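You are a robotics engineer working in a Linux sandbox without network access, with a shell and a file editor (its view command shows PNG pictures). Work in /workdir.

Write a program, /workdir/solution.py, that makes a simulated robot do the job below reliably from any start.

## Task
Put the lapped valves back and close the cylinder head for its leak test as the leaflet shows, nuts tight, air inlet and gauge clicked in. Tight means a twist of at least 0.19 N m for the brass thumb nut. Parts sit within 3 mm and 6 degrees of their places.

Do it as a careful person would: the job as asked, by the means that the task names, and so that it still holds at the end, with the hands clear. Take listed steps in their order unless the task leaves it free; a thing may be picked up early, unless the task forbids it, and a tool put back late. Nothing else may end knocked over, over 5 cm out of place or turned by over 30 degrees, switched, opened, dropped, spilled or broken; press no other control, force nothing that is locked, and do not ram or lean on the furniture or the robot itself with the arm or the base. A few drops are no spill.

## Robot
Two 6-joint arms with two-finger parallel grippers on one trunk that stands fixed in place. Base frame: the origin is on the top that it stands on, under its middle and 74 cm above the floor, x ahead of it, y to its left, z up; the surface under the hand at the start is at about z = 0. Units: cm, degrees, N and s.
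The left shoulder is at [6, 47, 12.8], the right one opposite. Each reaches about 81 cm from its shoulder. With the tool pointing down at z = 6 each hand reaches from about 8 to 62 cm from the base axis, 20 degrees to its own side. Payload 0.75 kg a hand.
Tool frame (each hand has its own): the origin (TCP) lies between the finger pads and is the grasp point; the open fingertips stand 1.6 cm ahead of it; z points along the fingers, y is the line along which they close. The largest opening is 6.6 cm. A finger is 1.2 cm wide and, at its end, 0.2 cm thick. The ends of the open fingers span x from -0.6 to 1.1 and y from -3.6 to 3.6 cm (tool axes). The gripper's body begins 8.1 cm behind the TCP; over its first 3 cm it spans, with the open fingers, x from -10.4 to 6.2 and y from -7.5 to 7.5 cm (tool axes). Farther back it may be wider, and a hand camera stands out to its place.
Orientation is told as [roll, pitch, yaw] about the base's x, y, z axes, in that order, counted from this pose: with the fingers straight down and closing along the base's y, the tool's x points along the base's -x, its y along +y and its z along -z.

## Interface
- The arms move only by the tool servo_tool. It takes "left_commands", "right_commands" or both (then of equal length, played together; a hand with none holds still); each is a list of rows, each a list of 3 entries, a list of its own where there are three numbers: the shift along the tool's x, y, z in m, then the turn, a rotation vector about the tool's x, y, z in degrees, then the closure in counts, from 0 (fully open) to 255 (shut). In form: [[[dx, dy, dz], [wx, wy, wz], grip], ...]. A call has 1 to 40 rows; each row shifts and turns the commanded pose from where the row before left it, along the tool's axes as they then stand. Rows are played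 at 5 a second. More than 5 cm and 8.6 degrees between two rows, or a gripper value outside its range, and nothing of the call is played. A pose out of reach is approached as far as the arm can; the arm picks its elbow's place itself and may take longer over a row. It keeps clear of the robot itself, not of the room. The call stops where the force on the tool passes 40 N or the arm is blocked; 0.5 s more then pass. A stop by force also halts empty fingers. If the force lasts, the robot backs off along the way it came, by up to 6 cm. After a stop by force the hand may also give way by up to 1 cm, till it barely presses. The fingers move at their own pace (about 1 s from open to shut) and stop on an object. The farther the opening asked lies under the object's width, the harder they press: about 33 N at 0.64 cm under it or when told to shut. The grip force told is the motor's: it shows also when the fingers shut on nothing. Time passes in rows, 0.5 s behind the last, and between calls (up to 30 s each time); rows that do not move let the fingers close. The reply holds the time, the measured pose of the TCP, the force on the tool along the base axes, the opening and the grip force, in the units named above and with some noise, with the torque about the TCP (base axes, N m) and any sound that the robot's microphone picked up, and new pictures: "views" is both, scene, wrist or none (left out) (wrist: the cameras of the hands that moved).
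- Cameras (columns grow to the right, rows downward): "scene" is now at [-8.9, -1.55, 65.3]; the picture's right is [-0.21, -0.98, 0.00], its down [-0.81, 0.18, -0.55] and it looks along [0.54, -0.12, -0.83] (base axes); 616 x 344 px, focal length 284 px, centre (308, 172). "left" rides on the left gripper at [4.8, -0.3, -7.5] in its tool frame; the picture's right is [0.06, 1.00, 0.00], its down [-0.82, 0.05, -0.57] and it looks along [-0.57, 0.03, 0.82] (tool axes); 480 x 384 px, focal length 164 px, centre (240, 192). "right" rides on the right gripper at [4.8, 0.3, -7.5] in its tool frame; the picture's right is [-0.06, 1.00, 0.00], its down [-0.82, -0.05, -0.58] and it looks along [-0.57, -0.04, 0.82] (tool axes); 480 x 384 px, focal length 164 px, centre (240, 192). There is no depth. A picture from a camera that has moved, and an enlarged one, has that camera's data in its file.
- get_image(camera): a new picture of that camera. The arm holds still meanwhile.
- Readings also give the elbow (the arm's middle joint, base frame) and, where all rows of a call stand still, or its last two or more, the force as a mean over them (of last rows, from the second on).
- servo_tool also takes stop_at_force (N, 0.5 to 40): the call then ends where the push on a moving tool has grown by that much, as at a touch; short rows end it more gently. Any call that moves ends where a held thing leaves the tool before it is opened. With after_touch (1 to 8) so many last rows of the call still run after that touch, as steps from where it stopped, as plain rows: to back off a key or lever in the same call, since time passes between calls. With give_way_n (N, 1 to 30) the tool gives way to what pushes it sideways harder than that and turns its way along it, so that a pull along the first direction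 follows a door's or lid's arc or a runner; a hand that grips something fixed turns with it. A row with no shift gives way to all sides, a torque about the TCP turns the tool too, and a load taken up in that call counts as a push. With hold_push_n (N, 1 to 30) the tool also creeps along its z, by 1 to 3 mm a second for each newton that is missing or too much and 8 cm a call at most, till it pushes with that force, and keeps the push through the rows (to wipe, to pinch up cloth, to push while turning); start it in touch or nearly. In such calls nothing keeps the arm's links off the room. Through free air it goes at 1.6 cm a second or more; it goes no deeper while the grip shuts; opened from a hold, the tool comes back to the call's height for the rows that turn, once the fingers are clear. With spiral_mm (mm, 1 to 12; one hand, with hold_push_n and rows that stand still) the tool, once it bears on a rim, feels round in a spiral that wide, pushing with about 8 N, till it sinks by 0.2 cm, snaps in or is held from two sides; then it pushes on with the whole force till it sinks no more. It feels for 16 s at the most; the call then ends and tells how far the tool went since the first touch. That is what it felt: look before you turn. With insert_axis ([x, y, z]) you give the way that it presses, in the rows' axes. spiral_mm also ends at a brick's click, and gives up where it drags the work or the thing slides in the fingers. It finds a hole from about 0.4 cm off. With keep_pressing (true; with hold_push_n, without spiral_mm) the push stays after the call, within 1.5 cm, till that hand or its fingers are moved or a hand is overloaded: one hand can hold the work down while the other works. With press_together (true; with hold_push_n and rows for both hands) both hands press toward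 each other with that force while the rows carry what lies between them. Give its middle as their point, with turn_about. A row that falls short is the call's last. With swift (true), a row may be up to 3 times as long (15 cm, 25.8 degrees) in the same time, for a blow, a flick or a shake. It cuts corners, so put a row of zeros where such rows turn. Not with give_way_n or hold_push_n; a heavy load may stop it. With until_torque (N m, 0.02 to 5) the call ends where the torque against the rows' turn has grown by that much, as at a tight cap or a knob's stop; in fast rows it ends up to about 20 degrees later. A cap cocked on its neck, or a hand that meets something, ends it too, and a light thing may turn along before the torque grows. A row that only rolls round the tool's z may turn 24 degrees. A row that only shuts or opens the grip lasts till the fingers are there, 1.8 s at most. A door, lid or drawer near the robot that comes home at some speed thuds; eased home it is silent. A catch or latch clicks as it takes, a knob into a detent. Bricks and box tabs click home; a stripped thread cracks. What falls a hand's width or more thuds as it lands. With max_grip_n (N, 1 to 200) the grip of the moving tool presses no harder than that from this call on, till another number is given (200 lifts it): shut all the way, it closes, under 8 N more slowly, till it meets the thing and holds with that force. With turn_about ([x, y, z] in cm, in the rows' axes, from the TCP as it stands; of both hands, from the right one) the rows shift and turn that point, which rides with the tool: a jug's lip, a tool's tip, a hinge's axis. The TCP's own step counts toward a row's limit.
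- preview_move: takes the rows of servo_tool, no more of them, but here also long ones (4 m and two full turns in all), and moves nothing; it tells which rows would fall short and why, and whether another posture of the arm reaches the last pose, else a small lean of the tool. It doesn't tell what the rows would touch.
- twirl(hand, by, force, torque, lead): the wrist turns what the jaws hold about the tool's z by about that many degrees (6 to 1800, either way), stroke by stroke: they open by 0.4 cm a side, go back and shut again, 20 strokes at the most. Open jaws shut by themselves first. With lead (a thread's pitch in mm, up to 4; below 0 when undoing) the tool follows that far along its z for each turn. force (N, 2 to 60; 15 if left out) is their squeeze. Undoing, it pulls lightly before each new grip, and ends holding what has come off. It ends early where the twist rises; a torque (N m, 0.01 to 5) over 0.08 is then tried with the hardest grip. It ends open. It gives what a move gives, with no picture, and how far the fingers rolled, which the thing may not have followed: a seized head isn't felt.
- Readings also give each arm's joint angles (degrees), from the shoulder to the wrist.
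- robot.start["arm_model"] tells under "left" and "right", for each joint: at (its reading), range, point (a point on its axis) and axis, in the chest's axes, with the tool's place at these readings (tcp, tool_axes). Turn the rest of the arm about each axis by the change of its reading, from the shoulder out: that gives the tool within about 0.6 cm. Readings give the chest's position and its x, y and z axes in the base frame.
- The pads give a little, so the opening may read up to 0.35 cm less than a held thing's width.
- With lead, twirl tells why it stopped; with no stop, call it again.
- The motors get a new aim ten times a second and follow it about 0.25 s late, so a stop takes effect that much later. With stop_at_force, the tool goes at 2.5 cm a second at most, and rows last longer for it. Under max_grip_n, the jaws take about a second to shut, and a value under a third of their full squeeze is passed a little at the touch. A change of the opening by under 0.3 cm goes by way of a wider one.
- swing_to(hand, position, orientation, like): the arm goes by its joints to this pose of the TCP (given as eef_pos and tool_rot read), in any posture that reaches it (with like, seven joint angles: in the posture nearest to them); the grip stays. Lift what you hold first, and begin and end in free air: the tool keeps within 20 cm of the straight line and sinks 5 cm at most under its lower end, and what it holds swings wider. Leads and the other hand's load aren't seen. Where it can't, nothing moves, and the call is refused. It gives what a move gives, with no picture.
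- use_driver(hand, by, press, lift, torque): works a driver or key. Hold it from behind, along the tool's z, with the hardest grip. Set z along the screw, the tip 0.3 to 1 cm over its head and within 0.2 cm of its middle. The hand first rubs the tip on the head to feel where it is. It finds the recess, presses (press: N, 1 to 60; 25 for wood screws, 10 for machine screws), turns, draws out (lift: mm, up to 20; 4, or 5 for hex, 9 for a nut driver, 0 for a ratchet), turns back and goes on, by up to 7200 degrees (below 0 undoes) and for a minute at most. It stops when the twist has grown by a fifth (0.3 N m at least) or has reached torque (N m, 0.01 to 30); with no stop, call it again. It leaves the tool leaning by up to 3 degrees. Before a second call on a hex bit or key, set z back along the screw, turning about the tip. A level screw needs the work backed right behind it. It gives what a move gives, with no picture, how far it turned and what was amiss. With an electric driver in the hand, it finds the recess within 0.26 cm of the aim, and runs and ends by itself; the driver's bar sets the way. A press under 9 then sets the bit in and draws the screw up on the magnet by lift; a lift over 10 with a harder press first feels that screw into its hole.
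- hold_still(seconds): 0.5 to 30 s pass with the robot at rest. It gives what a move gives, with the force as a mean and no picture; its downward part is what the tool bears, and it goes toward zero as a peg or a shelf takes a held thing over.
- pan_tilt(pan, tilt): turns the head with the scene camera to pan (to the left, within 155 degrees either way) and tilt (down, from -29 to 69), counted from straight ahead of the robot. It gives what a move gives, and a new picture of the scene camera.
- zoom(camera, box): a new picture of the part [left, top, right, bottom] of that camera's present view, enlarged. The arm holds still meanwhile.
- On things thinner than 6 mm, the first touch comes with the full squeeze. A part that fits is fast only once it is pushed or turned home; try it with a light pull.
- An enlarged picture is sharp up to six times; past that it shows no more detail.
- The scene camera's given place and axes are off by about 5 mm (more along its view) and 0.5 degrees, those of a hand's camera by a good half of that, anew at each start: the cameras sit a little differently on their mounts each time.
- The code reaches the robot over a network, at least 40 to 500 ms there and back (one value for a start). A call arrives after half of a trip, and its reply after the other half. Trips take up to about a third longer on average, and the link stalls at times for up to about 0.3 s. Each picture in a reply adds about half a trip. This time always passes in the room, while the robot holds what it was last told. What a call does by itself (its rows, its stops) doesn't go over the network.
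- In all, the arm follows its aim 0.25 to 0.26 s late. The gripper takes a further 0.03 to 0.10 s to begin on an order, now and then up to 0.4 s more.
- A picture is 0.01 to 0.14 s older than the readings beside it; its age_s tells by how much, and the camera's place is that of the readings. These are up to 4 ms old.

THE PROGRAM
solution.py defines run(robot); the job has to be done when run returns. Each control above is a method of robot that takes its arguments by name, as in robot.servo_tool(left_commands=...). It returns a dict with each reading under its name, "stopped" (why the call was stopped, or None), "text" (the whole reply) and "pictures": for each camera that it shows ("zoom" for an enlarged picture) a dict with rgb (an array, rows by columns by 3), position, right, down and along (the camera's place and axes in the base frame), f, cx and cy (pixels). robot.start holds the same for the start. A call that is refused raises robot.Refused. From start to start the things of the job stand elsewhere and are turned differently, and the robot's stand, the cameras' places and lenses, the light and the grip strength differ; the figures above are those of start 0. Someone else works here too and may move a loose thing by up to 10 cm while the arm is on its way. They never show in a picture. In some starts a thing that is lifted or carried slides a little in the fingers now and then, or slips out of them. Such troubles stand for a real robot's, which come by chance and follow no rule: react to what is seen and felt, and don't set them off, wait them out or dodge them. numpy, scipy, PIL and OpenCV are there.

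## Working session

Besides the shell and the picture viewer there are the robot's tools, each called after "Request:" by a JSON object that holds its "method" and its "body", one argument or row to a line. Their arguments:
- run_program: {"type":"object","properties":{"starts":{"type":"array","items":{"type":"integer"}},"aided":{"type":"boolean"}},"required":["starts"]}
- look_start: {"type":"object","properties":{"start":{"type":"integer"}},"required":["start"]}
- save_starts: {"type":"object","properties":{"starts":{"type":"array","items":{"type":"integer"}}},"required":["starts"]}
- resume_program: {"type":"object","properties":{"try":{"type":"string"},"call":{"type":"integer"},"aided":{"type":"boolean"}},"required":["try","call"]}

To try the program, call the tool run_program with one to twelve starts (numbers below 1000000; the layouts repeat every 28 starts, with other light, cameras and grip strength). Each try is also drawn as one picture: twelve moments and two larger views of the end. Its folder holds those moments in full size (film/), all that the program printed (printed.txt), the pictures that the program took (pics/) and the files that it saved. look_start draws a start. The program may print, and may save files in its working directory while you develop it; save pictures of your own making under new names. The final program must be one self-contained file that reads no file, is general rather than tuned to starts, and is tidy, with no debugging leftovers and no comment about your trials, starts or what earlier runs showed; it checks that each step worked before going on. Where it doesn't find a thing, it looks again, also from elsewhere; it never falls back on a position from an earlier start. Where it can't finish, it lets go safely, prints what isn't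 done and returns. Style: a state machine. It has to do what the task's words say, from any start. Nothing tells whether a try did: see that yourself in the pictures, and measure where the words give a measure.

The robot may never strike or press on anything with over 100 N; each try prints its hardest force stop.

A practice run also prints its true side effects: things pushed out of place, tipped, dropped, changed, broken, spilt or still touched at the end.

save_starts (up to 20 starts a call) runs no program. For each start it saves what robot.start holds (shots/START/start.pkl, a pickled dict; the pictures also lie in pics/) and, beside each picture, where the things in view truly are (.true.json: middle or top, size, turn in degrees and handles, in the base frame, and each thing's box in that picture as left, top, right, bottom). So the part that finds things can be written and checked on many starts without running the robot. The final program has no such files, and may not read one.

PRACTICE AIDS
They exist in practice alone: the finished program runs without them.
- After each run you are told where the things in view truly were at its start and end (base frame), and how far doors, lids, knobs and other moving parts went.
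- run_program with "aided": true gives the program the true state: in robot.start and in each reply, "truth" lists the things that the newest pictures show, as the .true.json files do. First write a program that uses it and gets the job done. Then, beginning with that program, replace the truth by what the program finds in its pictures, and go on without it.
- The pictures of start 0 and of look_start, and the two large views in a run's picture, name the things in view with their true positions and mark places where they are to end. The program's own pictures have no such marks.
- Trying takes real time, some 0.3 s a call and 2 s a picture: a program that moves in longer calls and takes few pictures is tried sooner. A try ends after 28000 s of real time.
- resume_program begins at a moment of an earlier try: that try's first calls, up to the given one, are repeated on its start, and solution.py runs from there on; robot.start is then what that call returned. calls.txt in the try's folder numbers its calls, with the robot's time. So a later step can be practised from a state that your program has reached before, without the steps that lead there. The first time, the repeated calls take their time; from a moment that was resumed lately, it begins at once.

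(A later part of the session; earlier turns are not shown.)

```bash
cd /workdir; cat src/70_find.py src/75_close.py
```

```text
# --------------------------------------------------------------------------------------------
# Finding things
# --------------------------------------------------------------------------------------------

SEAL_REST, CLEAR_CONTRAST = 1.2, 13.0


def resting(thing, slide, lift, tip, swing=8):
    """Stiffness for a thing that may slide and swing on the bench."""
    return leeway((slide, slide, lift), (tip, tip, swing), pose(thing.kind.middle, thing.pose[:3, :3].T))


def turned(thing, rotation):
    """The thing's pose, turned about its middle."""
    return pose(thing.middle, rotation) @ shifted(thing.pose, -thing.middle)


def balanced(view, white):
    """Hue, saturation and value, with the camera's colour cast taken out."""
    if None not in view.tints:
        rgb = cv2.GaussianBlur(view.rgb / white.astype(np.float32), (0, 0), 1.0)
        view.tints[None] = cv2.split(cv2.cvtColor(rgb, cv2.COLOR_RGB2HSV))
    return view.tints[None]


def tint_map(view, white, tints):
    """How well each pixel has one of these tints, in hundredths."""
    for tint in set(tints) - set(view.tints):
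        hue, saturation, value = balanced(view, white)
        slack = functools.reduce(np.minimum, [
            (tint.spread - np.abs(wrap(hue - tint.hue))) / 6 + (tint.spread >= 180),
            (saturation - tint.saturation[0]) / 0.12, (tint.saturation[1] - saturation) / 0.12,
            (value - tint.value[0]) / 0.2, (tint.value[1] - value) / 0.2])
        view.tints[tint] = (100 * np.clip(slack + 0.5, 0, 1)).astype(np.uint8) * (view.hidden == 0)
    return functools.reduce(np.maximum, [view.tints[tint] for tint in tints])


def contrast(view, thing):
    """How far a thing's colours differ from those beside it, on the side where they differ least.

    It is small for a mere piece of the bench's own lines and strips, since those go on.
    """
    points, axes = apply(thing.pose, thing.kind.inside), thing.pose[:2, [0, 2]].T
    here, footprint = view.project(points), view.on_plane(view.project(thing.corners), thing.middle[2])
    differences = []
    for way in map(level, heading(max(axes, key=np.linalg.norm)) + np.arange(0, 360, 45)):
        there = view.project(points + way * (np.ptp(footprint @ way) + 0.3))
        both = view.shows(here) & view.shows(there)
        if both.sum() > 8:
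            differences.append(np.linalg.norm(view.lookup(view.lab, here[both]) - view.lookup(view.lab, there[both]), axis=1).mean())
    return min(differences, default=CLEAR_CONTRAST)


def likeness(view, white, thing):
    """From 0 to 1: how much of a thing the view takes in, and shows in the right colours and standing out."""
    eye, colours = apply(thing.into, view.eye), []
    for points, on_skin, tints in thing.kind.patches:
        pixels = view.project(apply(thing.pose, points))
        shown = view.shows(pixels) & ~(on_skin & thing.kind.shape.blocks(points, eye))
        if shown.sum() > 2:
            colours.append(view.lookup(tint_map(view, white, tints), pixels[shown]).mean() / 100)
    shown = view.shows(view.project(apply(thing.pose, thing.kind.inside)))
    factors = [0.3 + min(colours, default=0), shown.mean() / 0.75, contrast(view, thing) / CLEAR_CONTRAST]
    return float(np.prod(np.minimum(factors, 1)))


def find_head(views):
    """The head's pose as these views from one place show it, or None."""
    view = mosaic(views, (10, 50, -55, 20), DECK_HEIGHT, 11)
    anywhere = (view.hidden[::2, ::2] == 0).astype(np.float32)
    found = matches(view, view.response(3, 2), anywhere, DECKS, pose([0, 0, DECK_HEIGHT]), range(-45, 46, 5))
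    fits = [fit(HEAD, placed, [view], leeway((1, 1, 0.01), (0.01, 0.01, 8)), (6, 4, 3, 3, 2, 2))
            for _, placed in sorted(found, key=lambda match: -match[0])[:6]]
    head, share = max(fits, key=lambda result: result[1], default=(None, 0))
    return head if share > 0.42 else None


def leaflet_feet(view, white):
    """For places along the bench, how far ahead the leaflets stand there."""
    _, saturation, value = balanced(view, white)
    x = view.on_plane(np.c_[np.zeros(view.size[1]), np.arange(view.size[1])], 0)[:, 0]
    y = view.on_plane(np.c_[np.arange(view.size[0]), np.zeros(view.size[0])], 0)[:, 1]
    paper = ((value > 1.15) & (saturation < 0.22) & (x[:, None] > 42)).astype(np.uint8)
    _, labels, boxes, _ = cv2.connectedComponentsWithStats(cv2.morphologyEx(paper, cv2.MORPH_OPEN, np.ones((3, 3))))
    sheets = (boxes[:, cv2.CC_STAT_WIDTH] > 14 * DENSITY)[labels] & (labels > 0)
    feet = np.where(sheets, x[:, None], LEAFLET_FOOT).min(0)
    feet = ndimage.minimum_filter1d(ndimage.median_filter(feet, 10 * DENSITY), 4 * DENSITY)
    return y[::-DENSITY], np.minimum(feet[::-DENSITY], LEAFLET_FOOT)


def set_on_boards(thing, eye, boards):
    """Move a thing that was taken to lie on the bench top along the line of sight, onto any board under it."""
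    foot = thing.middle * [1, 1, 0]
    ray = foot + (eye - foot) * np.arange(0, 3.5, 0.1)[:, None] / eye[2]
    hit = np.any([board.distance(ray) < 0.05 for board in boards] + [ray[:, 2] == 0], 0)
    thing.move_to(shifted(thing.pose, ray[hit][-1] - foot))


def in_sight(thing, view, bench):
    inside = apply(thing.pose, thing.kind.inside)
    return bench.possible(inside).mean() > 0.8 and bench.hides(inside, view.eye).mean() < 0.35


def sightings(view, white, kind, bench):
    """Things of a kind that a mosaic may show, each with its merit."""
    big = kind.radius > 5
    edges = view.response(4 if big else 2, 2)
    tinted = tint_map(view, white, [tint for _, _, tints in kind.patches for tint in tints])
    tinted = cv2.dilate(tinted, np.ones((3, 3)))[::2, ::2] / np.float32(100)
    step = np.degrees((0.85 if big else 0.55) / kind.radius)
    for tilt in kind.tilts:
        straight = tilt in (0, 180)
        headings = [0] if kind.round and straight else np.arange(*((0, 360) if kind.grips else (-45, 45)), step)
        posture = shifted(kind.lying(tilt), EZ * SEAL_REST * (kind is SEALS))
        found = sorted(matches(view, edges, tinted, kind, posture, headings), key=lambda match: -match[0])
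        things = (Thing(kind, placed, score) for score, placed in found)
        for thing in itertools.islice((t for t in things if kind in BOARDS or in_sight(t, view, bench)), 2 * kind.count + 4):
            set_on_boards(thing, view.eye, bench.boards if kind is not SEALS else [])
            height = thing.middle[2]
            stiffness = resting(thing, 1.0 if big else 0.6, 1.5 if big else 0.03, 0.3 if straight else 6)
            placed, share = fit(kind.shape, thing.pose, [view], stiffness, (7, 5, 4, 3, 2, 2) if big else (5, 3, 3, 2, 2))
            thing.move_to(placed)
            thing.merit = (share + thing.merit) / 2 if kind in BOARDS else share
            thing.merit *= likeness(view, white, thing) * thing.belief
            thing.move_to(shifted(placed, view.on_plane(view.project(thing.middle), height) - thing.middle))
            yield thing


def detect(view, white, kinds, bench, least):
    """The things of these kinds that a mosaic shows; no two of them share their pixels."""
    clutter, taken = np.zeros_like(view.hidden), np.zeros_like(view.hidden)
    for hull in (hull for board in bench.boards for hull in board.hulls()):
        if np.ptp(hull[:, 2]) > 1 and np.ptp(hull[:, :2], axis=0).max() < 3:
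            view.cover(clutter, hull, 3)
    seen, things = [thing for kind in kinds for thing in sightings(view, white, kind, bench)], []
    for thing in seen:
        thing.merit *= 1 - 0.6 * view.lookup(clutter, view.project(apply(thing.pose, thing.kind.inside))).mean()
        thing.merit *= 0.7 ** sum(thing.matches(mistake) for mistake in bench.mistakes)
    for thing in sorted(seen, key=lambda t: -t.merit / t.belief * t.kind.radius ** (0.3 * (t.kind in PARTS))):
        room = sum(other.kind is thing.kind for other in things) < thing.kind.count + (thing.kind in PARTS)
        if room and thing.merit > least and view.lookup(taken, view.project(apply(thing.pose, thing.kind.inside))).mean() < 0.4:
            things.append(thing)
            for hull in thing.hulls():
                view.cover(taken, hull, 2)
    return things


def hide_known(view, bench):
    """Leave out of a mosaic what is so high on the head or the robot that no part can be in front of it."""
    for hull in (hull for thing in bench.fixed() + ROBOT_BODIES for hull in thing.hulls()):
        if hull[:, 2].max() > TALLEST_PART:
            view.hide(np.clip(hull, [-np.inf, -np.inf, TALLEST_PART], [np.inf, np.inf, view.eye[2] - 3]), 1)


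def shown(view, bench, points):
    return view.shows(view.project(points)) & ~bench.hides(points, view.eye)


def take_in(bench, view, white, near):
    """Enter the parts that a mosaic shows, and lower the doubt about what it has shown."""
    found = detect(view, white, [kind for kind in PARTS if bench.missing(kind)], bench, 0.3)
    for old in list(bench.loose):
        rivals = [new for new in found if np.linalg.norm((new.middle - old.middle)[:2]) < 2.0]
        in_full = shown(view, bench, old.corners).all()
        if any(new.merit > (0.6 if in_full else 0.9) * old.merit for new in rivals):
            bench.loose.remove(old)
        else:
            found = [new for new in found if new not in rivals]
            old.merit *= 0.6 if in_full else 1
    bench.doubt[shown(view, bench, bench.spots.reshape(-1, 3)).reshape(bench.doubt.shape)] *= 0.12 if near else 0.3
    for thing in found:
        thing.near = near
        bench.suspect(thing.middle, 5, 0.6 * (thing.merit < 0.45 and not near))
    bench.loose += found
    bench.name_valves()


def survey_scene(robot, bench, pan, tilt):
    """Look over the whole bench with the scene camera. Returns whether the head was found."""
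    lens = robot.pan_tilt(pan=pan, tilt=tilt)["pictures"]["scene"]
    camera = camera_pose(lens)
    views = [View(robot.zoom(camera="scene", box=[float(edge) for edge in part])["pictures"]["zoom"], camera)
             for part in tiles(lens, camera, WORK_AREA, 0, DENSITY + 1)]
    bench.head = find_head(views)
    if bench.head is None:
        return False
    view = mosaic(views, WORK_AREA, 0)
    white = np.median(deck_colours(view, bench.head, HEAD), 0)
    hide_known(view, bench)
    bench.leaflets = leaflet_feet(view, white)
    bench.boards = detect(view, white, BOARDS, bench, 0.4)
    take_in(bench, view, white, False)
    return True


def look_over(hand, bench, spot, dice):
    """Look at the bench round a spot from steeply above, with a hand's camera."""
    obstacles, spots = bench.obstacles(), bench.spots.reshape(-1, 3)
    close = np.linalg.norm(spots - spot, axis=1) < 11
    weights, options = bench.doubt.ravel()[close] * bench.possible(spots[close]) + 1e-6, []
    bench.doubt[close.reshape(bench.doubt.shape)] *= 0.6
    for distance in (27, 33):
        for q, sight in camera_postures(hand, spot, distance, [-0.12, 0, 1], (0, 12, 25, 40), 45):
            unseen = np.average(bench.hides(spots[close], spot - distance * sight), weights=weights)
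            options.append((angle_between(sight, -EZ) / 30 + 3 * unseen + distance / 15 + abs(q[3]) / 100
                            + abs(q[5] - hand.q[5]) / 400 + dice.uniform(0, 0.4), q))
    q = next((q for _, q in sorted(options, key=lambda option: option[0])
              if obstacles.arm_clearance(hand, q, FULL_GAP) > 2.4), None)
    if q is not None:
        hand.grip = 0
        hand.follow(route(hand, q, obstacles))
        see_bench(hand, bench, spot)


def see_bench(hand, bench, spot):
    view = mosaic([snapshot(hand, ring(spot, 12, pitch=3)[0])], (spot[0] - 19, spot[0] + 19, spot[1] - 19, spot[1] + 19), 0)
    hide_known(view, bench)
    take_in(bench, view, hand.white, True)
# --------------------------------------------------------------------------------------------
# Close looks: at a part before it is taken, at a part in the fingers, and at the head
# --------------------------------------------------------------------------------------------

PRESENT = 0.33


def other_postures(thing):
    """Poses that a thing seen from afar might truly have."""
    axis = thing.pose[:3, 2]
    if not thing.kind.round:
        turns = [turn(EZ * swing) for swing in (0, -5, 5)]
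    elif abs(axis[2]) > 0.98:
        turns = [turn(EY * tilt) for tilt in (0, 180) if tilt in thing.kind.tilts]
    else:
        across = unit(np.cross(EZ, axis))
        turns = [turn(EZ * swing + across * tip) for swing in (0, -7, 7) for tip in (0, -10, 10)] + [turn(EZ * 180)]
    return [turned(thing, rotation) for rotation in turns]


def settle(thing, views, bench):
    """Fit a thing again, taking it to stand straight and on its support where it nearly does."""
    axis, lift, tip = thing.pose[:3, 2], 0.6, 6
    expected = thing.pose
    if abs(axis[2]) > np.cos(np.radians(4)):
        expected, tip = turned(thing, turn_between(axis, EZ * np.sign(axis[2]))), 0.4
    aloft = apply(expected, thing.kind.corners)[:, 2].min() - bench.support(thing.middle)
    if abs(aloft) < 0.45:
        expected, lift = shifted(expected, -EZ * aloft), 0.12
    placed, share = fit(thing.kind.shape, thing.pose, views, resting(thing, 1, lift, tip), (4, 3, 2.5, 2, 2), expected)
    thing.move_to(placed)
    return share


def see_part(hand, bench, thing):
    """Look at a loose part from some way off. Returns the view and the part as it truly lies, or None for it."""
    view = snapshot(hand, surround(thing.corners, 2.0))
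    best = None
    for kind in [kind for kind in VALVES if bench.missing(kind)] if thing.kind in VALVES else [thing.kind]:
        tip = 3 if abs(thing.pose[2, 2]) > 0.98 else 8
        placed, _ = locate(kind.shape, other_postures(thing), [view], resting(thing, 2.0, 0.6, tip), 2.0, 4)
        seen = Thing(kind, placed, near=True)
        seen.merit = settle(seen, [view], bench) * likeness(view, hand.white, seen)
        best = seen if best is None or seen.merit > best.merit else best
    return view, best if best.merit > PRESENT else None


def see_part_again(hand, bench, thing, first_view):
    """Look at a part from just above it. Returns whether it is still there."""
    view = snapshot(hand, surround(thing.corners, 0.7))
    placed, share = locate(thing.kind.shape, [thing.pose], [view], resting(thing, 0.3, 0.15, 2, 3), 0.4, 2)
    if share < PRESENT - 0.05:
        return False
    thing.move_to(placed)
    settle(thing, [first_view, view], bench)
    return True


def see_load(hand, load, hold):
    """Measure how a part sits in the fingers; it may have slid. Returns the share of its edges found."""
    kind = load.kind
    view = snapshot(hand, surround(apply(hand.tool @ load.pose, kind.corners), 1.0))
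    guess, frame = hand.tool @ load.pose, pose(hold.centre, load.pose[:3, :3].T)
    play = 6 if kind in VALVES else 1

    def swung(*turns):
        return [guess @ frame @ pose(rotation=turn(w)) @ inverse(frame) for w in turns]

    guesses = [guess] + (swung((0, 8, 0), (0, -8, 0), (5, 0, 5), (-5, 0, -5)) if kind in VALVES else [])
    placed, share = locate(kind.shape, guesses, [view], leeway((0.1, 0.1, 0.06), (play, 2 * play, play), frame), 0.4)
    guesses += swung(*[(0, angle, 0) for angle in (-24, -14, -6, 6, 14, 24)])
    slid_to, slid_share = locate(kind.shape, guesses, [view], leeway((0.5, 0.1, 0.5), (play + 1, 12, play + 1), frame), 1.2, 4)
    if slid_share > share + 0.1:
        placed, share = slid_to, slid_share
    if share > PRESENT - 0.1:
        load.move_to(inverse(hand.tool) @ placed)
    return share


def see_head(hand, bench, screen):
    """The view and the head's pose as the hand sees it now; screen is a thing that hides some of it."""
    view = snapshot(hand, surround(apply(bench.head, DECK.piece[0]), 0.5))
    shape = Group([bench.assembly()], [(screen.kind.shape, inverse(bench.head) @ screen.pose)])
    head, share = locate(shape, [bench.head], [view], leeway(0.2, 0.4), 0.4, 2)
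    return view, head if share > PRESENT else bench.head


def see_fitted(hand, bench, kind, place, highest):
    """Look for a part at or above its place in the head's frame. Returns its pose there and the share of edges found."""
    view, head = see_head(hand, bench, Thing(kind, bench.head @ place))
    fits = []
    for height in np.arange(0, highest, 0.3):
        guess = shifted(place, EZ * height)
        shape = Group([kind.shape], [(bench.assembly(), inverse(guess))])
        placed, share = fit(shape, head @ guess, [view], leeway((0.08, 0.08, 0.15), 1.0), (5, 4, 3, 2, 2))
        fits.append((share + 0.08 * (height == 0), inverse(head) @ placed, share))
    return max(fits, key=lambda entry: entry[0])[1:]
```

```bash
cd /workdir; cat src/55_bench.py src/80_plan.py
```

```text
# --------------------------------------------------------------------------------------------
# The bench: what stands where, and ways for the arms between it
# --------------------------------------------------------------------------------------------

WORK_AREA = (-4.0, 61.0, -68.0, 38.0)
LEAFLET_FOOT, LEAFLET_SLOPE, LEAFLET_TOP = 54.6, 0.3, 27.5
UNSEEN_HEIGHT, TALLEST_PART, UNCALIBRATED = 6.5, 5.2, 2.5
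ROBOT_FEET = [Thing(ARM_BASES, pose(at * [1, 1, 0])) for at in SHOULDERS.values()] + [Thing(MASTS, pose())]
ROBOT_BODIES = [Thing(SHOULDER_KIND, pose(at * [1, 1, 0])) for at in SHOULDERS.values()] + [Thing(MAST_FEET, pose())]
PARKED = {"right": np.array([-40, -22, 88, 0, 110, 0.0]), "left": np.array([25, -22, 88, 0, 110, 0.0])}


class Bench:
    """All that is known of the bench. Fitted things have their poses in the head's frame.

    doubt tells for each of a grid of spots how likely an unknown part is to lie there;
    losses are the places round which a part has gone missing.
    """

    def __init__(self):
        self.head = None
        self.boards, self.loose, self.fitted, self.mistakes, self.losses = [], [], [], [], []
        self.leaflets = np.array(WORK_AREA[2:]), np.full(2, LEAFLET_FOOT)
        x, y = np.meshgrid(np.arange(-2, 56, 2.0), np.arange(-66, 36, 2.0))
        self.spots = np.stack([x, y, np.ones_like(x)], -1)
        self.doubt = np.ones_like(x)

    def fixed(self):
        """The head with all that is on it."""
        return ([Thing(CASTINGS, self.head)] + [Thing(STUDS_KIND, self.head @ pose([x, y, 0])) for x, y in STUDS]
                + [Thing(thing.kind, self.head @ thing.pose) for thing in self.fitted])

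    def obstacles(self, without=None, margin=0.0):
        parts = [thing for kind in PARTS for thing in self.candidates(kind) if thing is not without]
        return Obstacles(self.fixed() + self.boards + parts, self.leaflets, margin)

    def assembly(self):
        return Group([HEAD] + [(thing.kind.shape, thing.pose) for thing in self.fitted if thing.kind not in VALVES],
                     [UNDER_DECK])

    def missing(self, kind):
        return kind.count - sum(thing.kind is kind for thing in self.fitted)

    def candidates(self, kind):
        """The likeliest loose things of a kind, no more than there can be."""
        things = sorted((thing for thing in self.loose if thing.kind is kind), key=lambda thing: -thing.merit)
        return things[:self.missing(kind)]

    def name_valves(self):
        """From afar the valves look alike: the likelier one keeps its name, the other gets the one left."""
        names = [kind for kind in VALVES if self.missing(kind)]
        for thing in sorted((t for t in self.loose if t.kind in VALVES), key=lambda t: -t.merit)[:len(names)]:
            thing.kind = thing.kind if thing.kind in names else names[0]
            names.remove(thing.kind)

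    def correct(self, thing, seen):
        """Take over what a close look has found; the scene camera erred alike on the things round about."""
        shift = (seen.middle - thing.middle) * [1, 1, 0]
        if not thing.near and np.linalg.norm(shift) < 1.2:
            for other in self.loose + self.boards:
                if not other.near and np.linalg.norm(other.middle - thing.middle) < 14:
                    other.move_to(shifted(other.pose, 0.8 * shift))
        thing.kind, thing.merit, thing.near = seen.kind, 0.5 + seen.merit, True
        thing.move_to(seen.pose)
        self.name_valves()

    def place_of(self, seat):
        """A seat's pose in the head's frame; the ports go with the plate as it has come to lie."""
        plates = [thing.pose for thing in self.fitted if thing.kind is PLATES and seat.kind in (INLETS, GAUGES)]
        return shifted(plates[0], -EZ * plates[0][2, 3]) @ seat.pose if plates else seat.pose

    def support(self, point):
        """Height of the board under a point, or that of the bench top."""
        column = np.c_[np.tile(point[:2], (70, 1)), np.arange(70) * 0.05]
        return max([0.0] + [column[board.distance(column) < 0.02, 2].max(initial=0) for board in self.boards])

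    def solids(self):
        return [Thing(CASTINGS, self.head)] + ROBOT_BODIES

    def hides(self, points, eye):
        """Which points the head or the robot hides from an eye."""
        return np.any([solid.kind.shape.blocks(apply(solid.into, points), apply(solid.into, eye)) for solid in self.solids()], 0)

    def possible(self, points):
        """Where a part may be: on this job's stretch of the bench or near a loss, and not inside anything."""
        x, y, _ = points.T
        near = [(x > 1) & (np.abs(y - self.head[1, 3]) < 39)] + [np.hypot(x - at[0], y - at[1]) < 18 for at in self.losses]
        return (np.any(near, 0) & (x < np.interp(y, *self.leaflets))
                & (np.min([solid.distance(points) for solid in self.solids()], 0) > 0))

    def suspect(self, point, radius, weight):
        self.doubt += weight * (np.linalg.norm(self.spots[..., :2] - point[:2], axis=-1) < radius)

    def lose(self, point, radius):
        self.losses.append(point)
        self.suspect(point, radius, 2.0)
        self.suspect(point, 2.5 * radius, 0.3)

    def most_doubtful(self):
        """The middle of the stretch of bench where a look promises most."""
        spots = self.spots.reshape(-1, 3)
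        possible = self.possible(spots)
        doubt = cv2.GaussianBlur(self.doubt * possible.reshape(self.doubt.shape), (0, 0), 2.5, borderType=cv2.BORDER_CONSTANT)
        return spots[np.argmax(doubt.ravel() * possible)] * [1, 1, 0]


class Obstacles:
    """What the arms keep clear of, by an extra margin while an arm is not calibrated."""

    def __init__(self, things, leaflets, margin=0.0):
        self.things, self.leaflets, self.margin = things, leaflets, margin

    def leaflet_distance(self, points):
        x, y, z = points.T
        return corner_distance((np.interp(y, *self.leaflets) + LEAFLET_SLOPE * z - x) * 0.95, z - LEAFLET_TOP)

    def clearance(self, points, pads, floor=0.0):
        """Least distance from padded points to the bench top, the leaflets and the things; 2.5 at most."""
        least = min(2.5, (np.minimum(points[:, 2] - floor, self.leaflet_distance(points)) - pads).min())
        return nearest(points, pads, self.things, least)

    def arm_clearance(self, hand, q, gap, load=None, floor=0.0):
        """Clearance of an arm at these joint angles; load is a thing with its pose in the tool frame."""
        carried = np.zeros((0, 3)) if load is None else apply(load.pose, load.kind.skin)
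        gripper, links = np.vstack([finger_points(gap), carried, HAND_POINTS]), hand.links(q)
        pads = np.r_[np.zeros(len(gripper) - len(HAND_POINTS)), np.full(len(HAND_POINTS), 0.4)]
        free = self.clearance(np.vstack([apply(hand.tool_at(q), gripper), links]),
                              np.r_[pads, np.full(len(links), 3.5)] + self.margin, floor)
        return nearest(apply(forward(hand.side, q), gripper), pads + hand.wariness, ROBOT_FEET, free)


def nearest(points, pads, things, least):
    """Distance from padded points to the nearest of the things, if under least."""
    low, high = points.min(0) - pads.max(), points.max(0) + pads.max()
    for thing in things:
        reach = thing.kind.radius + least
        if np.linalg.norm(np.clip(thing.middle, low, high) - thing.middle) < reach:
            near = np.linalg.norm(points - thing.middle, axis=1) - pads < reach
            least = min(least, (thing.distance(points[near]) - pads[near]).min()) if near.any() else least
    return float(least)


def raised(hand, q, slant):
    """Joint angles on a way up, at first with a slant: straight while that is in reach, then by the shoulder."""
    way = [q]
    for k in range(12):
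        tool = hand.tool_at(way[-1])
        onward = hand.joints_for(shifted(tool, 2 * unit(EZ + slant * (k < 4))))
        if joint_margin(onward) < min(4, joint_margin(q)) or np.abs(onward - way[-1]).max() > 12:
            out = np.linalg.norm((tool[:3, 3] - SHOULDERS[hand.side])[:2])
            onward = way[-1] - np.eye(6)[1] * np.degrees(2.0 / max(out, 20))
        way.append(onward)
    return way


def between(a, b, pace=4.0):
    """Joint angles from a to b, the tool going by about pace cm from one to the next."""
    sweep_length = np.abs(b - a) @ [0.8, 0.8, 0.6, 0.35, 0.35, 0.0]
    count = int(max(sweep_length * 0.7 / pace, np.abs(b - a)[3:].sum() / 7.5)) + 1
    return list(np.linspace(a, b, count + 1)[1:])


def route(hand, goal, obstacles, load=None):
    """A way in joint angles that rises, crosses over everything and comes down."""
    gap = hand.gap if load is not None else FULL_GAP

    def free(q, floor):
        return obstacles.arm_clearance(hand, q, gap, load, floor)

    def climb(q):
        back = -hand.tool_at(q)[:3, 2] * [1, 1, 0]
        ways = []
        for slant in [0 * EZ, back, 3 * back] + [0.7 * level(angle) for angle in range(0, 360, 60)]:
            way = raised(hand, q, slant)
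            ways.append((min(free(p, -9) + 0.1 * k for k, p in enumerate(way[1:9])) - 0.3 * np.linalg.norm(slant), way))
            if ways[-1][0] > 0.8:
                break
        way = max(ways, key=lambda entry: entry[0])[1]
        return way, next((k for k, p in enumerate(way) if free(p, UNSEEN_HEIGHT) > 1.2), len(way) - 1)

    (up, first), (down, last) = climb(hand.q), climb(goal)
    for more in (0, 1, 2, 4, 6, 9, 12):
        a, b = min(first + more, len(up) - 1), min(last + more, len(down) - 1)
        if all(free(q, UNSEEN_HEIGHT - 1) > 1.0 for q in between(up[a], down[b], 2.5)):
            return up[1:a + 1] + between(up[a], down[b]) + down[:b][::-1]
    a, b = min(first + 3, len(up) - 1), min(last + 3, len(down) - 1)
    stops = [up[a]] + [np.r_[q[0], -25, 85, 0, 100, q[5]] for q in (hand.q, goal)] + [down[b]]
    return up[1:a + 1] + [q for start, end in zip(stops, stops[1:]) for q in between(start, end)] + down[:b][::-1]
# --------------------------------------------------------------------------------------------
# Planning: which hand takes a thing, and how, so that it can also put it in its place
# --------------------------------------------------------------------------------------------


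class Seat:
    """A place for a part, in the head's frame.

    heights, over that place: where the hand looks before it goes in, where the part is lined up,
    where it first meets what guides it, and the highest and lowest at which it is let go.
    leans: the least, best and greatest lean of the hand from the part's axis.
    """

    def __init__(self, name, kind, placed, heights, leans, pad=PAD_MIDDLE, grips=None):
        self.name, self.kind, self.pose, self.leans, self.pad, self.grips = name, kind, placed, leans, pad, grips
        self.look, self.hover, self.entry, self.highest, self.lowest = heights

    def holds(self, thing):
        leans = [lean for lean in np.arange(-135, 136, 7.5) if self.leans[0] <= lean <= self.leans[2]]
        return self.kind.holds(thing.pose, leans, self.pad, self.grips)

    def lean_cost(self, hold):
        return 0 if self.leans[1] is None else min(((hold.lean - self.leans[1]) / 25) ** 2, 2 + abs(hold.lean) / 60)


VALVE_HEIGHTS, PORT_HEIGHTS = (8.0, 4.9, 4.0, 3.3, 2.1), (2.1, 1.5, 1.1, 0, 0)
SEATS = ([Seat("large valve", LARGE, pose([1.35, 0.3, -7.6]), VALVE_HEIGHTS, (35, 60, 100), grips=1),
          Seat("small valve", SMALL, pose([-1.25, 0.3, -7.6]), VALVE_HEIGHTS, (35, 60, 100), grips=1)]
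         + [Seat(f"dowel {k + 1}", DOWELS, pose([x, y, -0.7]), (4.3, 3.7, 3.3, 2.4, 1.2), (-10, 18, 55))
            for k, (x, y) in enumerate(DOWEL_STUDS)]
         + [Seat("seal", SEALS, pose(), (3.65, 3.05, 2.6, 1.2, 0.6), (-30, 8, 50)),
            Seat("plate", PLATES, pose([0, 0, 0.3]), (3.4, 2.8, 2.3, 0, 0), (-20, 0, 30))]
         + [Seat(f"thumb nut {k + 1}", NUTS, pose([x, y, 1.5]), (2.1, 1.5, 1.1, 0.7, 0.7), (0, 0, 0), 0.1, 1)
            for k, (x, y) in enumerate(STUDS)]
         + [Seat("air inlet", INLETS, pose([*PORTS[0], 2.0]), PORT_HEIGHTS, (-45, 5, 100)),
            Seat("gauge", GAUGES, pose([*PORTS[1], 2.0]), PORT_HEIGHTS, (-45, 0, 100))])
LOOK_BACK, BARRED, DETOUR = 6.0, 50.0, 4.0


class Plan:
    def __init__(self, cost, hand, thing, hold, seat):
        self.cost, self.hand, self.thing, self.hold, self.seat = cost, hand, thing, hold, seat


def cheapest(plans):
    return min((plan for plan in plans if plan is not None), key=lambda plan: plan.cost, default=None)


def backed(tool, distance):
    return tool @ pose([0, 0, -distance])


def lifted(tool):
    return shifted(backed(tool, 1.5), 0.7 * EZ)


def open_gap(width):
    return min(width + 1.4, FULL_GAP)


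def passage_cost(hand, stops, obstacles):
    """What it costs to pass through these (tool pose, gap); over BARRED where that cannot be done."""
    joints = [hand.joints_for(tool) for tool, _ in stops]
    margin = min(joint_margin(q) for q in joints)
    if margin < 3 or np.abs(np.diff(joints, axis=0)).max(initial=0) > 45:
        return BARRED + 3 + max(3 - margin, 0)
    free = 2.5
    for q, (_, gap) in zip(joints, stops):
        free = min(free, obstacles.arm_clearance(hand, q, gap, floor=-0.1))
        if free < 0.12:
            return BARRED + 2 - 10 * free
    wrist = (joints[0][3] / 110) ** 2 + (joints[0][5] / 220) ** 2
    return 4 * max(0.7 - free, 0) + 0.2 * max(1.5 - free, 0) + 0.08 * max(15 - margin, 0) + wrist


def take_cost(hand, thing, hold, obstacles):
    tool, gap = thing.pose @ hold.tool, open_gap(hold.width)
    if thing.kind.shape.distance(apply(hold.tool, finger_points(hold.width + 0.5))).min() < 0.08:
        return BARRED
    stops = [(tool, gap), (backed(tool, 1.5), gap), (backed(tool, 3.5), gap), (backed(tool, LOOK_BACK), FULL_GAP),
             (lifted(tool), hold.width)]
    return passage_cost(hand, stops, obstacles)


def best_fitting(hand, seat, grip, width, head, obstacles):
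    """The cheapest way to seat a part that has the tool at pose grip: (cost, spin, height to let go at)."""
    best = np.inf, 0, seat.highest
    for spin in range(0, 360, 15) if seat.kind.round else (0,):
        tool = head @ seat.pose @ flat(0, 0, 0, spin) @ grip
        askew = 6 * tool[2, 1] ** 2
        for height in np.arange(seat.lowest, seat.highest + 0.01, 0.3):
            low = shifted(tool, EZ * height)
            stops = [(low, min(width + 0.7, FULL_GAP)), (shifted(tool, EZ * seat.entry), width),
                     (shifted(tool, EZ * (seat.look + 1)), width), (backed(low, 2), min(width + 0.7, FULL_GAP))]
            extra = askew + 0.7 * (height - seat.lowest)
            if extra >= best[0]:
                break
            best = min(best, (passage_cost(hand, stops, obstacles) + extra, spin, height))
    return best


def direct_plan(hands, thing, seat, head, obstacles, bound=BARRED):
    """The cheapest plan under a bound that takes the thing straight to a seat, or None."""
    best, fittings = None, {}
    options = [(hold.cost + seat.lean_cost(hold) + 2 * (hand.side == "left"), hand, hold)
               for hold in seat.holds(thing) for hand in hands]
    for cost, hand, hold in sorted(options, key=lambda option: option[0]):
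        if cost + min([fitting for fitting in fittings.values() if best] or [0]) >= bound:
            break
        key = hand.side, hold.style if thing.kind.round else id(hold)
        if cost + fittings.get(key, 0) < bound:
            cost += take_cost(hand, thing, hold, obstacles)
            if cost < bound and key not in fittings:
                fittings[key] = best_fitting(hand, seat, hold.tool, hold.width, head, obstacles)[0]
            if cost + fittings.get(key, 0) < bound:
                bound = cost + fittings[key]
                best = Plan(bound, hand, thing, hold, seat)
    return best


def free_spot(bench, kind, side, obstacles):
    """A spot of bare bench top in front of the robot, handy for that side's arm and for the right one."""
    spots = np.array([[x, y, 1.0] for x in np.arange(9, 19, 1.5) for y in np.arange(-30, 12, 1.5)])
    room = np.min([thing.distance(spots) for thing in obstacles.things + ROBOT_FEET], 0) - kind.radius
    headroom = np.min([thing.distance(spots + 8 * EZ) for thing in (obstacles.things[0], ROBOT_FEET[2])], 0)
    reach = [np.linalg.norm((spots - SHOULDERS[arm])[:, :2], axis=1) for arm in (side, "right")]
    return spots[np.argmax(np.minimum(room, 4) + 0.4 * np.minimum(headroom, 13)
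                           - 0.2 * sum(np.maximum(np.abs(r - 38) - 10, 0) for r in reach))] * [1, 1, 0]


def bench_seat(bench, kind, placed):
    return Seat("bench", kind, inverse(bench.head) @ placed, (2.0, 1.0, 0, 0, 0), (-135, None, 135))


def way_station(bench, hand, load, width):
    """The handiest place on the bench to lay down what a hand holds."""
    kind, obstacles = load.kind, bench.obstacles()
    spot = free_spot(bench, kind, hand.side, obstacles)
    seats = [bench_seat(bench, kind, flat(*spot, angle) @ kind.lying(tilt))
             for tilt in kind.tilts if tilt in (0, 90) or kind in VALVES for angle in range(-135, 181, 45)]
    return min(seats, key=lambda seat: best_fitting(hand, seat, load.into, width, bench.head, obstacles)[0])


def stopovers(bench, thing, seat, hands, obstacles):
    """Places on the bench for a part on its way to a seat, each with what the rest of the way costs."""
    kind, found = thing.kind, []
    tilts = [tilt for tilt in kind.tilts if kind in VALVES or tilt == 0 or tilt == 90 and thing.tilt > 45]
    for hand, tilt in itertools.product(hands, tilts):
        spot = free_spot(bench, kind, hand.side, obstacles)
        for angle in (0,) if kind.round and tilt == 0 else range(-135, -44, 45) if kind.round else range(0, 360, 45):
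            placed = flat(*spot, angle) @ kind.lying(tilt)
            onward = direct_plan(hands[:1], Thing(kind, placed), seat, bench.head, obstacles, 12)
            helps = tilt == 90 and (thing.tilt > 120 or np.linalg.norm(thing.middle - spot) > 6)
            rest = onward.cost if onward else 12 if helps else None
            if rest is not None:
                found.append((rest, hand, bench_seat(bench, kind, placed)))
    return sorted(found, key=lambda entry: entry[0])


def plan_for(hands, thing, seat, bench):
    """The best first move that brings a thing toward a seat: straight there, or by way of the bench."""
    obstacles = bench.obstacles(thing)
    best = direct_plan(hands, thing, seat, bench.head, obstacles)
    if best is not None and best.cost < 2 * DETOUR:
        return best
    for rest, hand, stop in stopovers(bench, thing, seat, hands, obstacles):
        bound = (BARRED if best is None else best.cost) - rest - DETOUR
        plan = direct_plan([hand], thing, stop, bench.head, obstacles, bound)
        if plan is not None:
            plan.cost += rest + DETOUR
            best = plan
    return best
```

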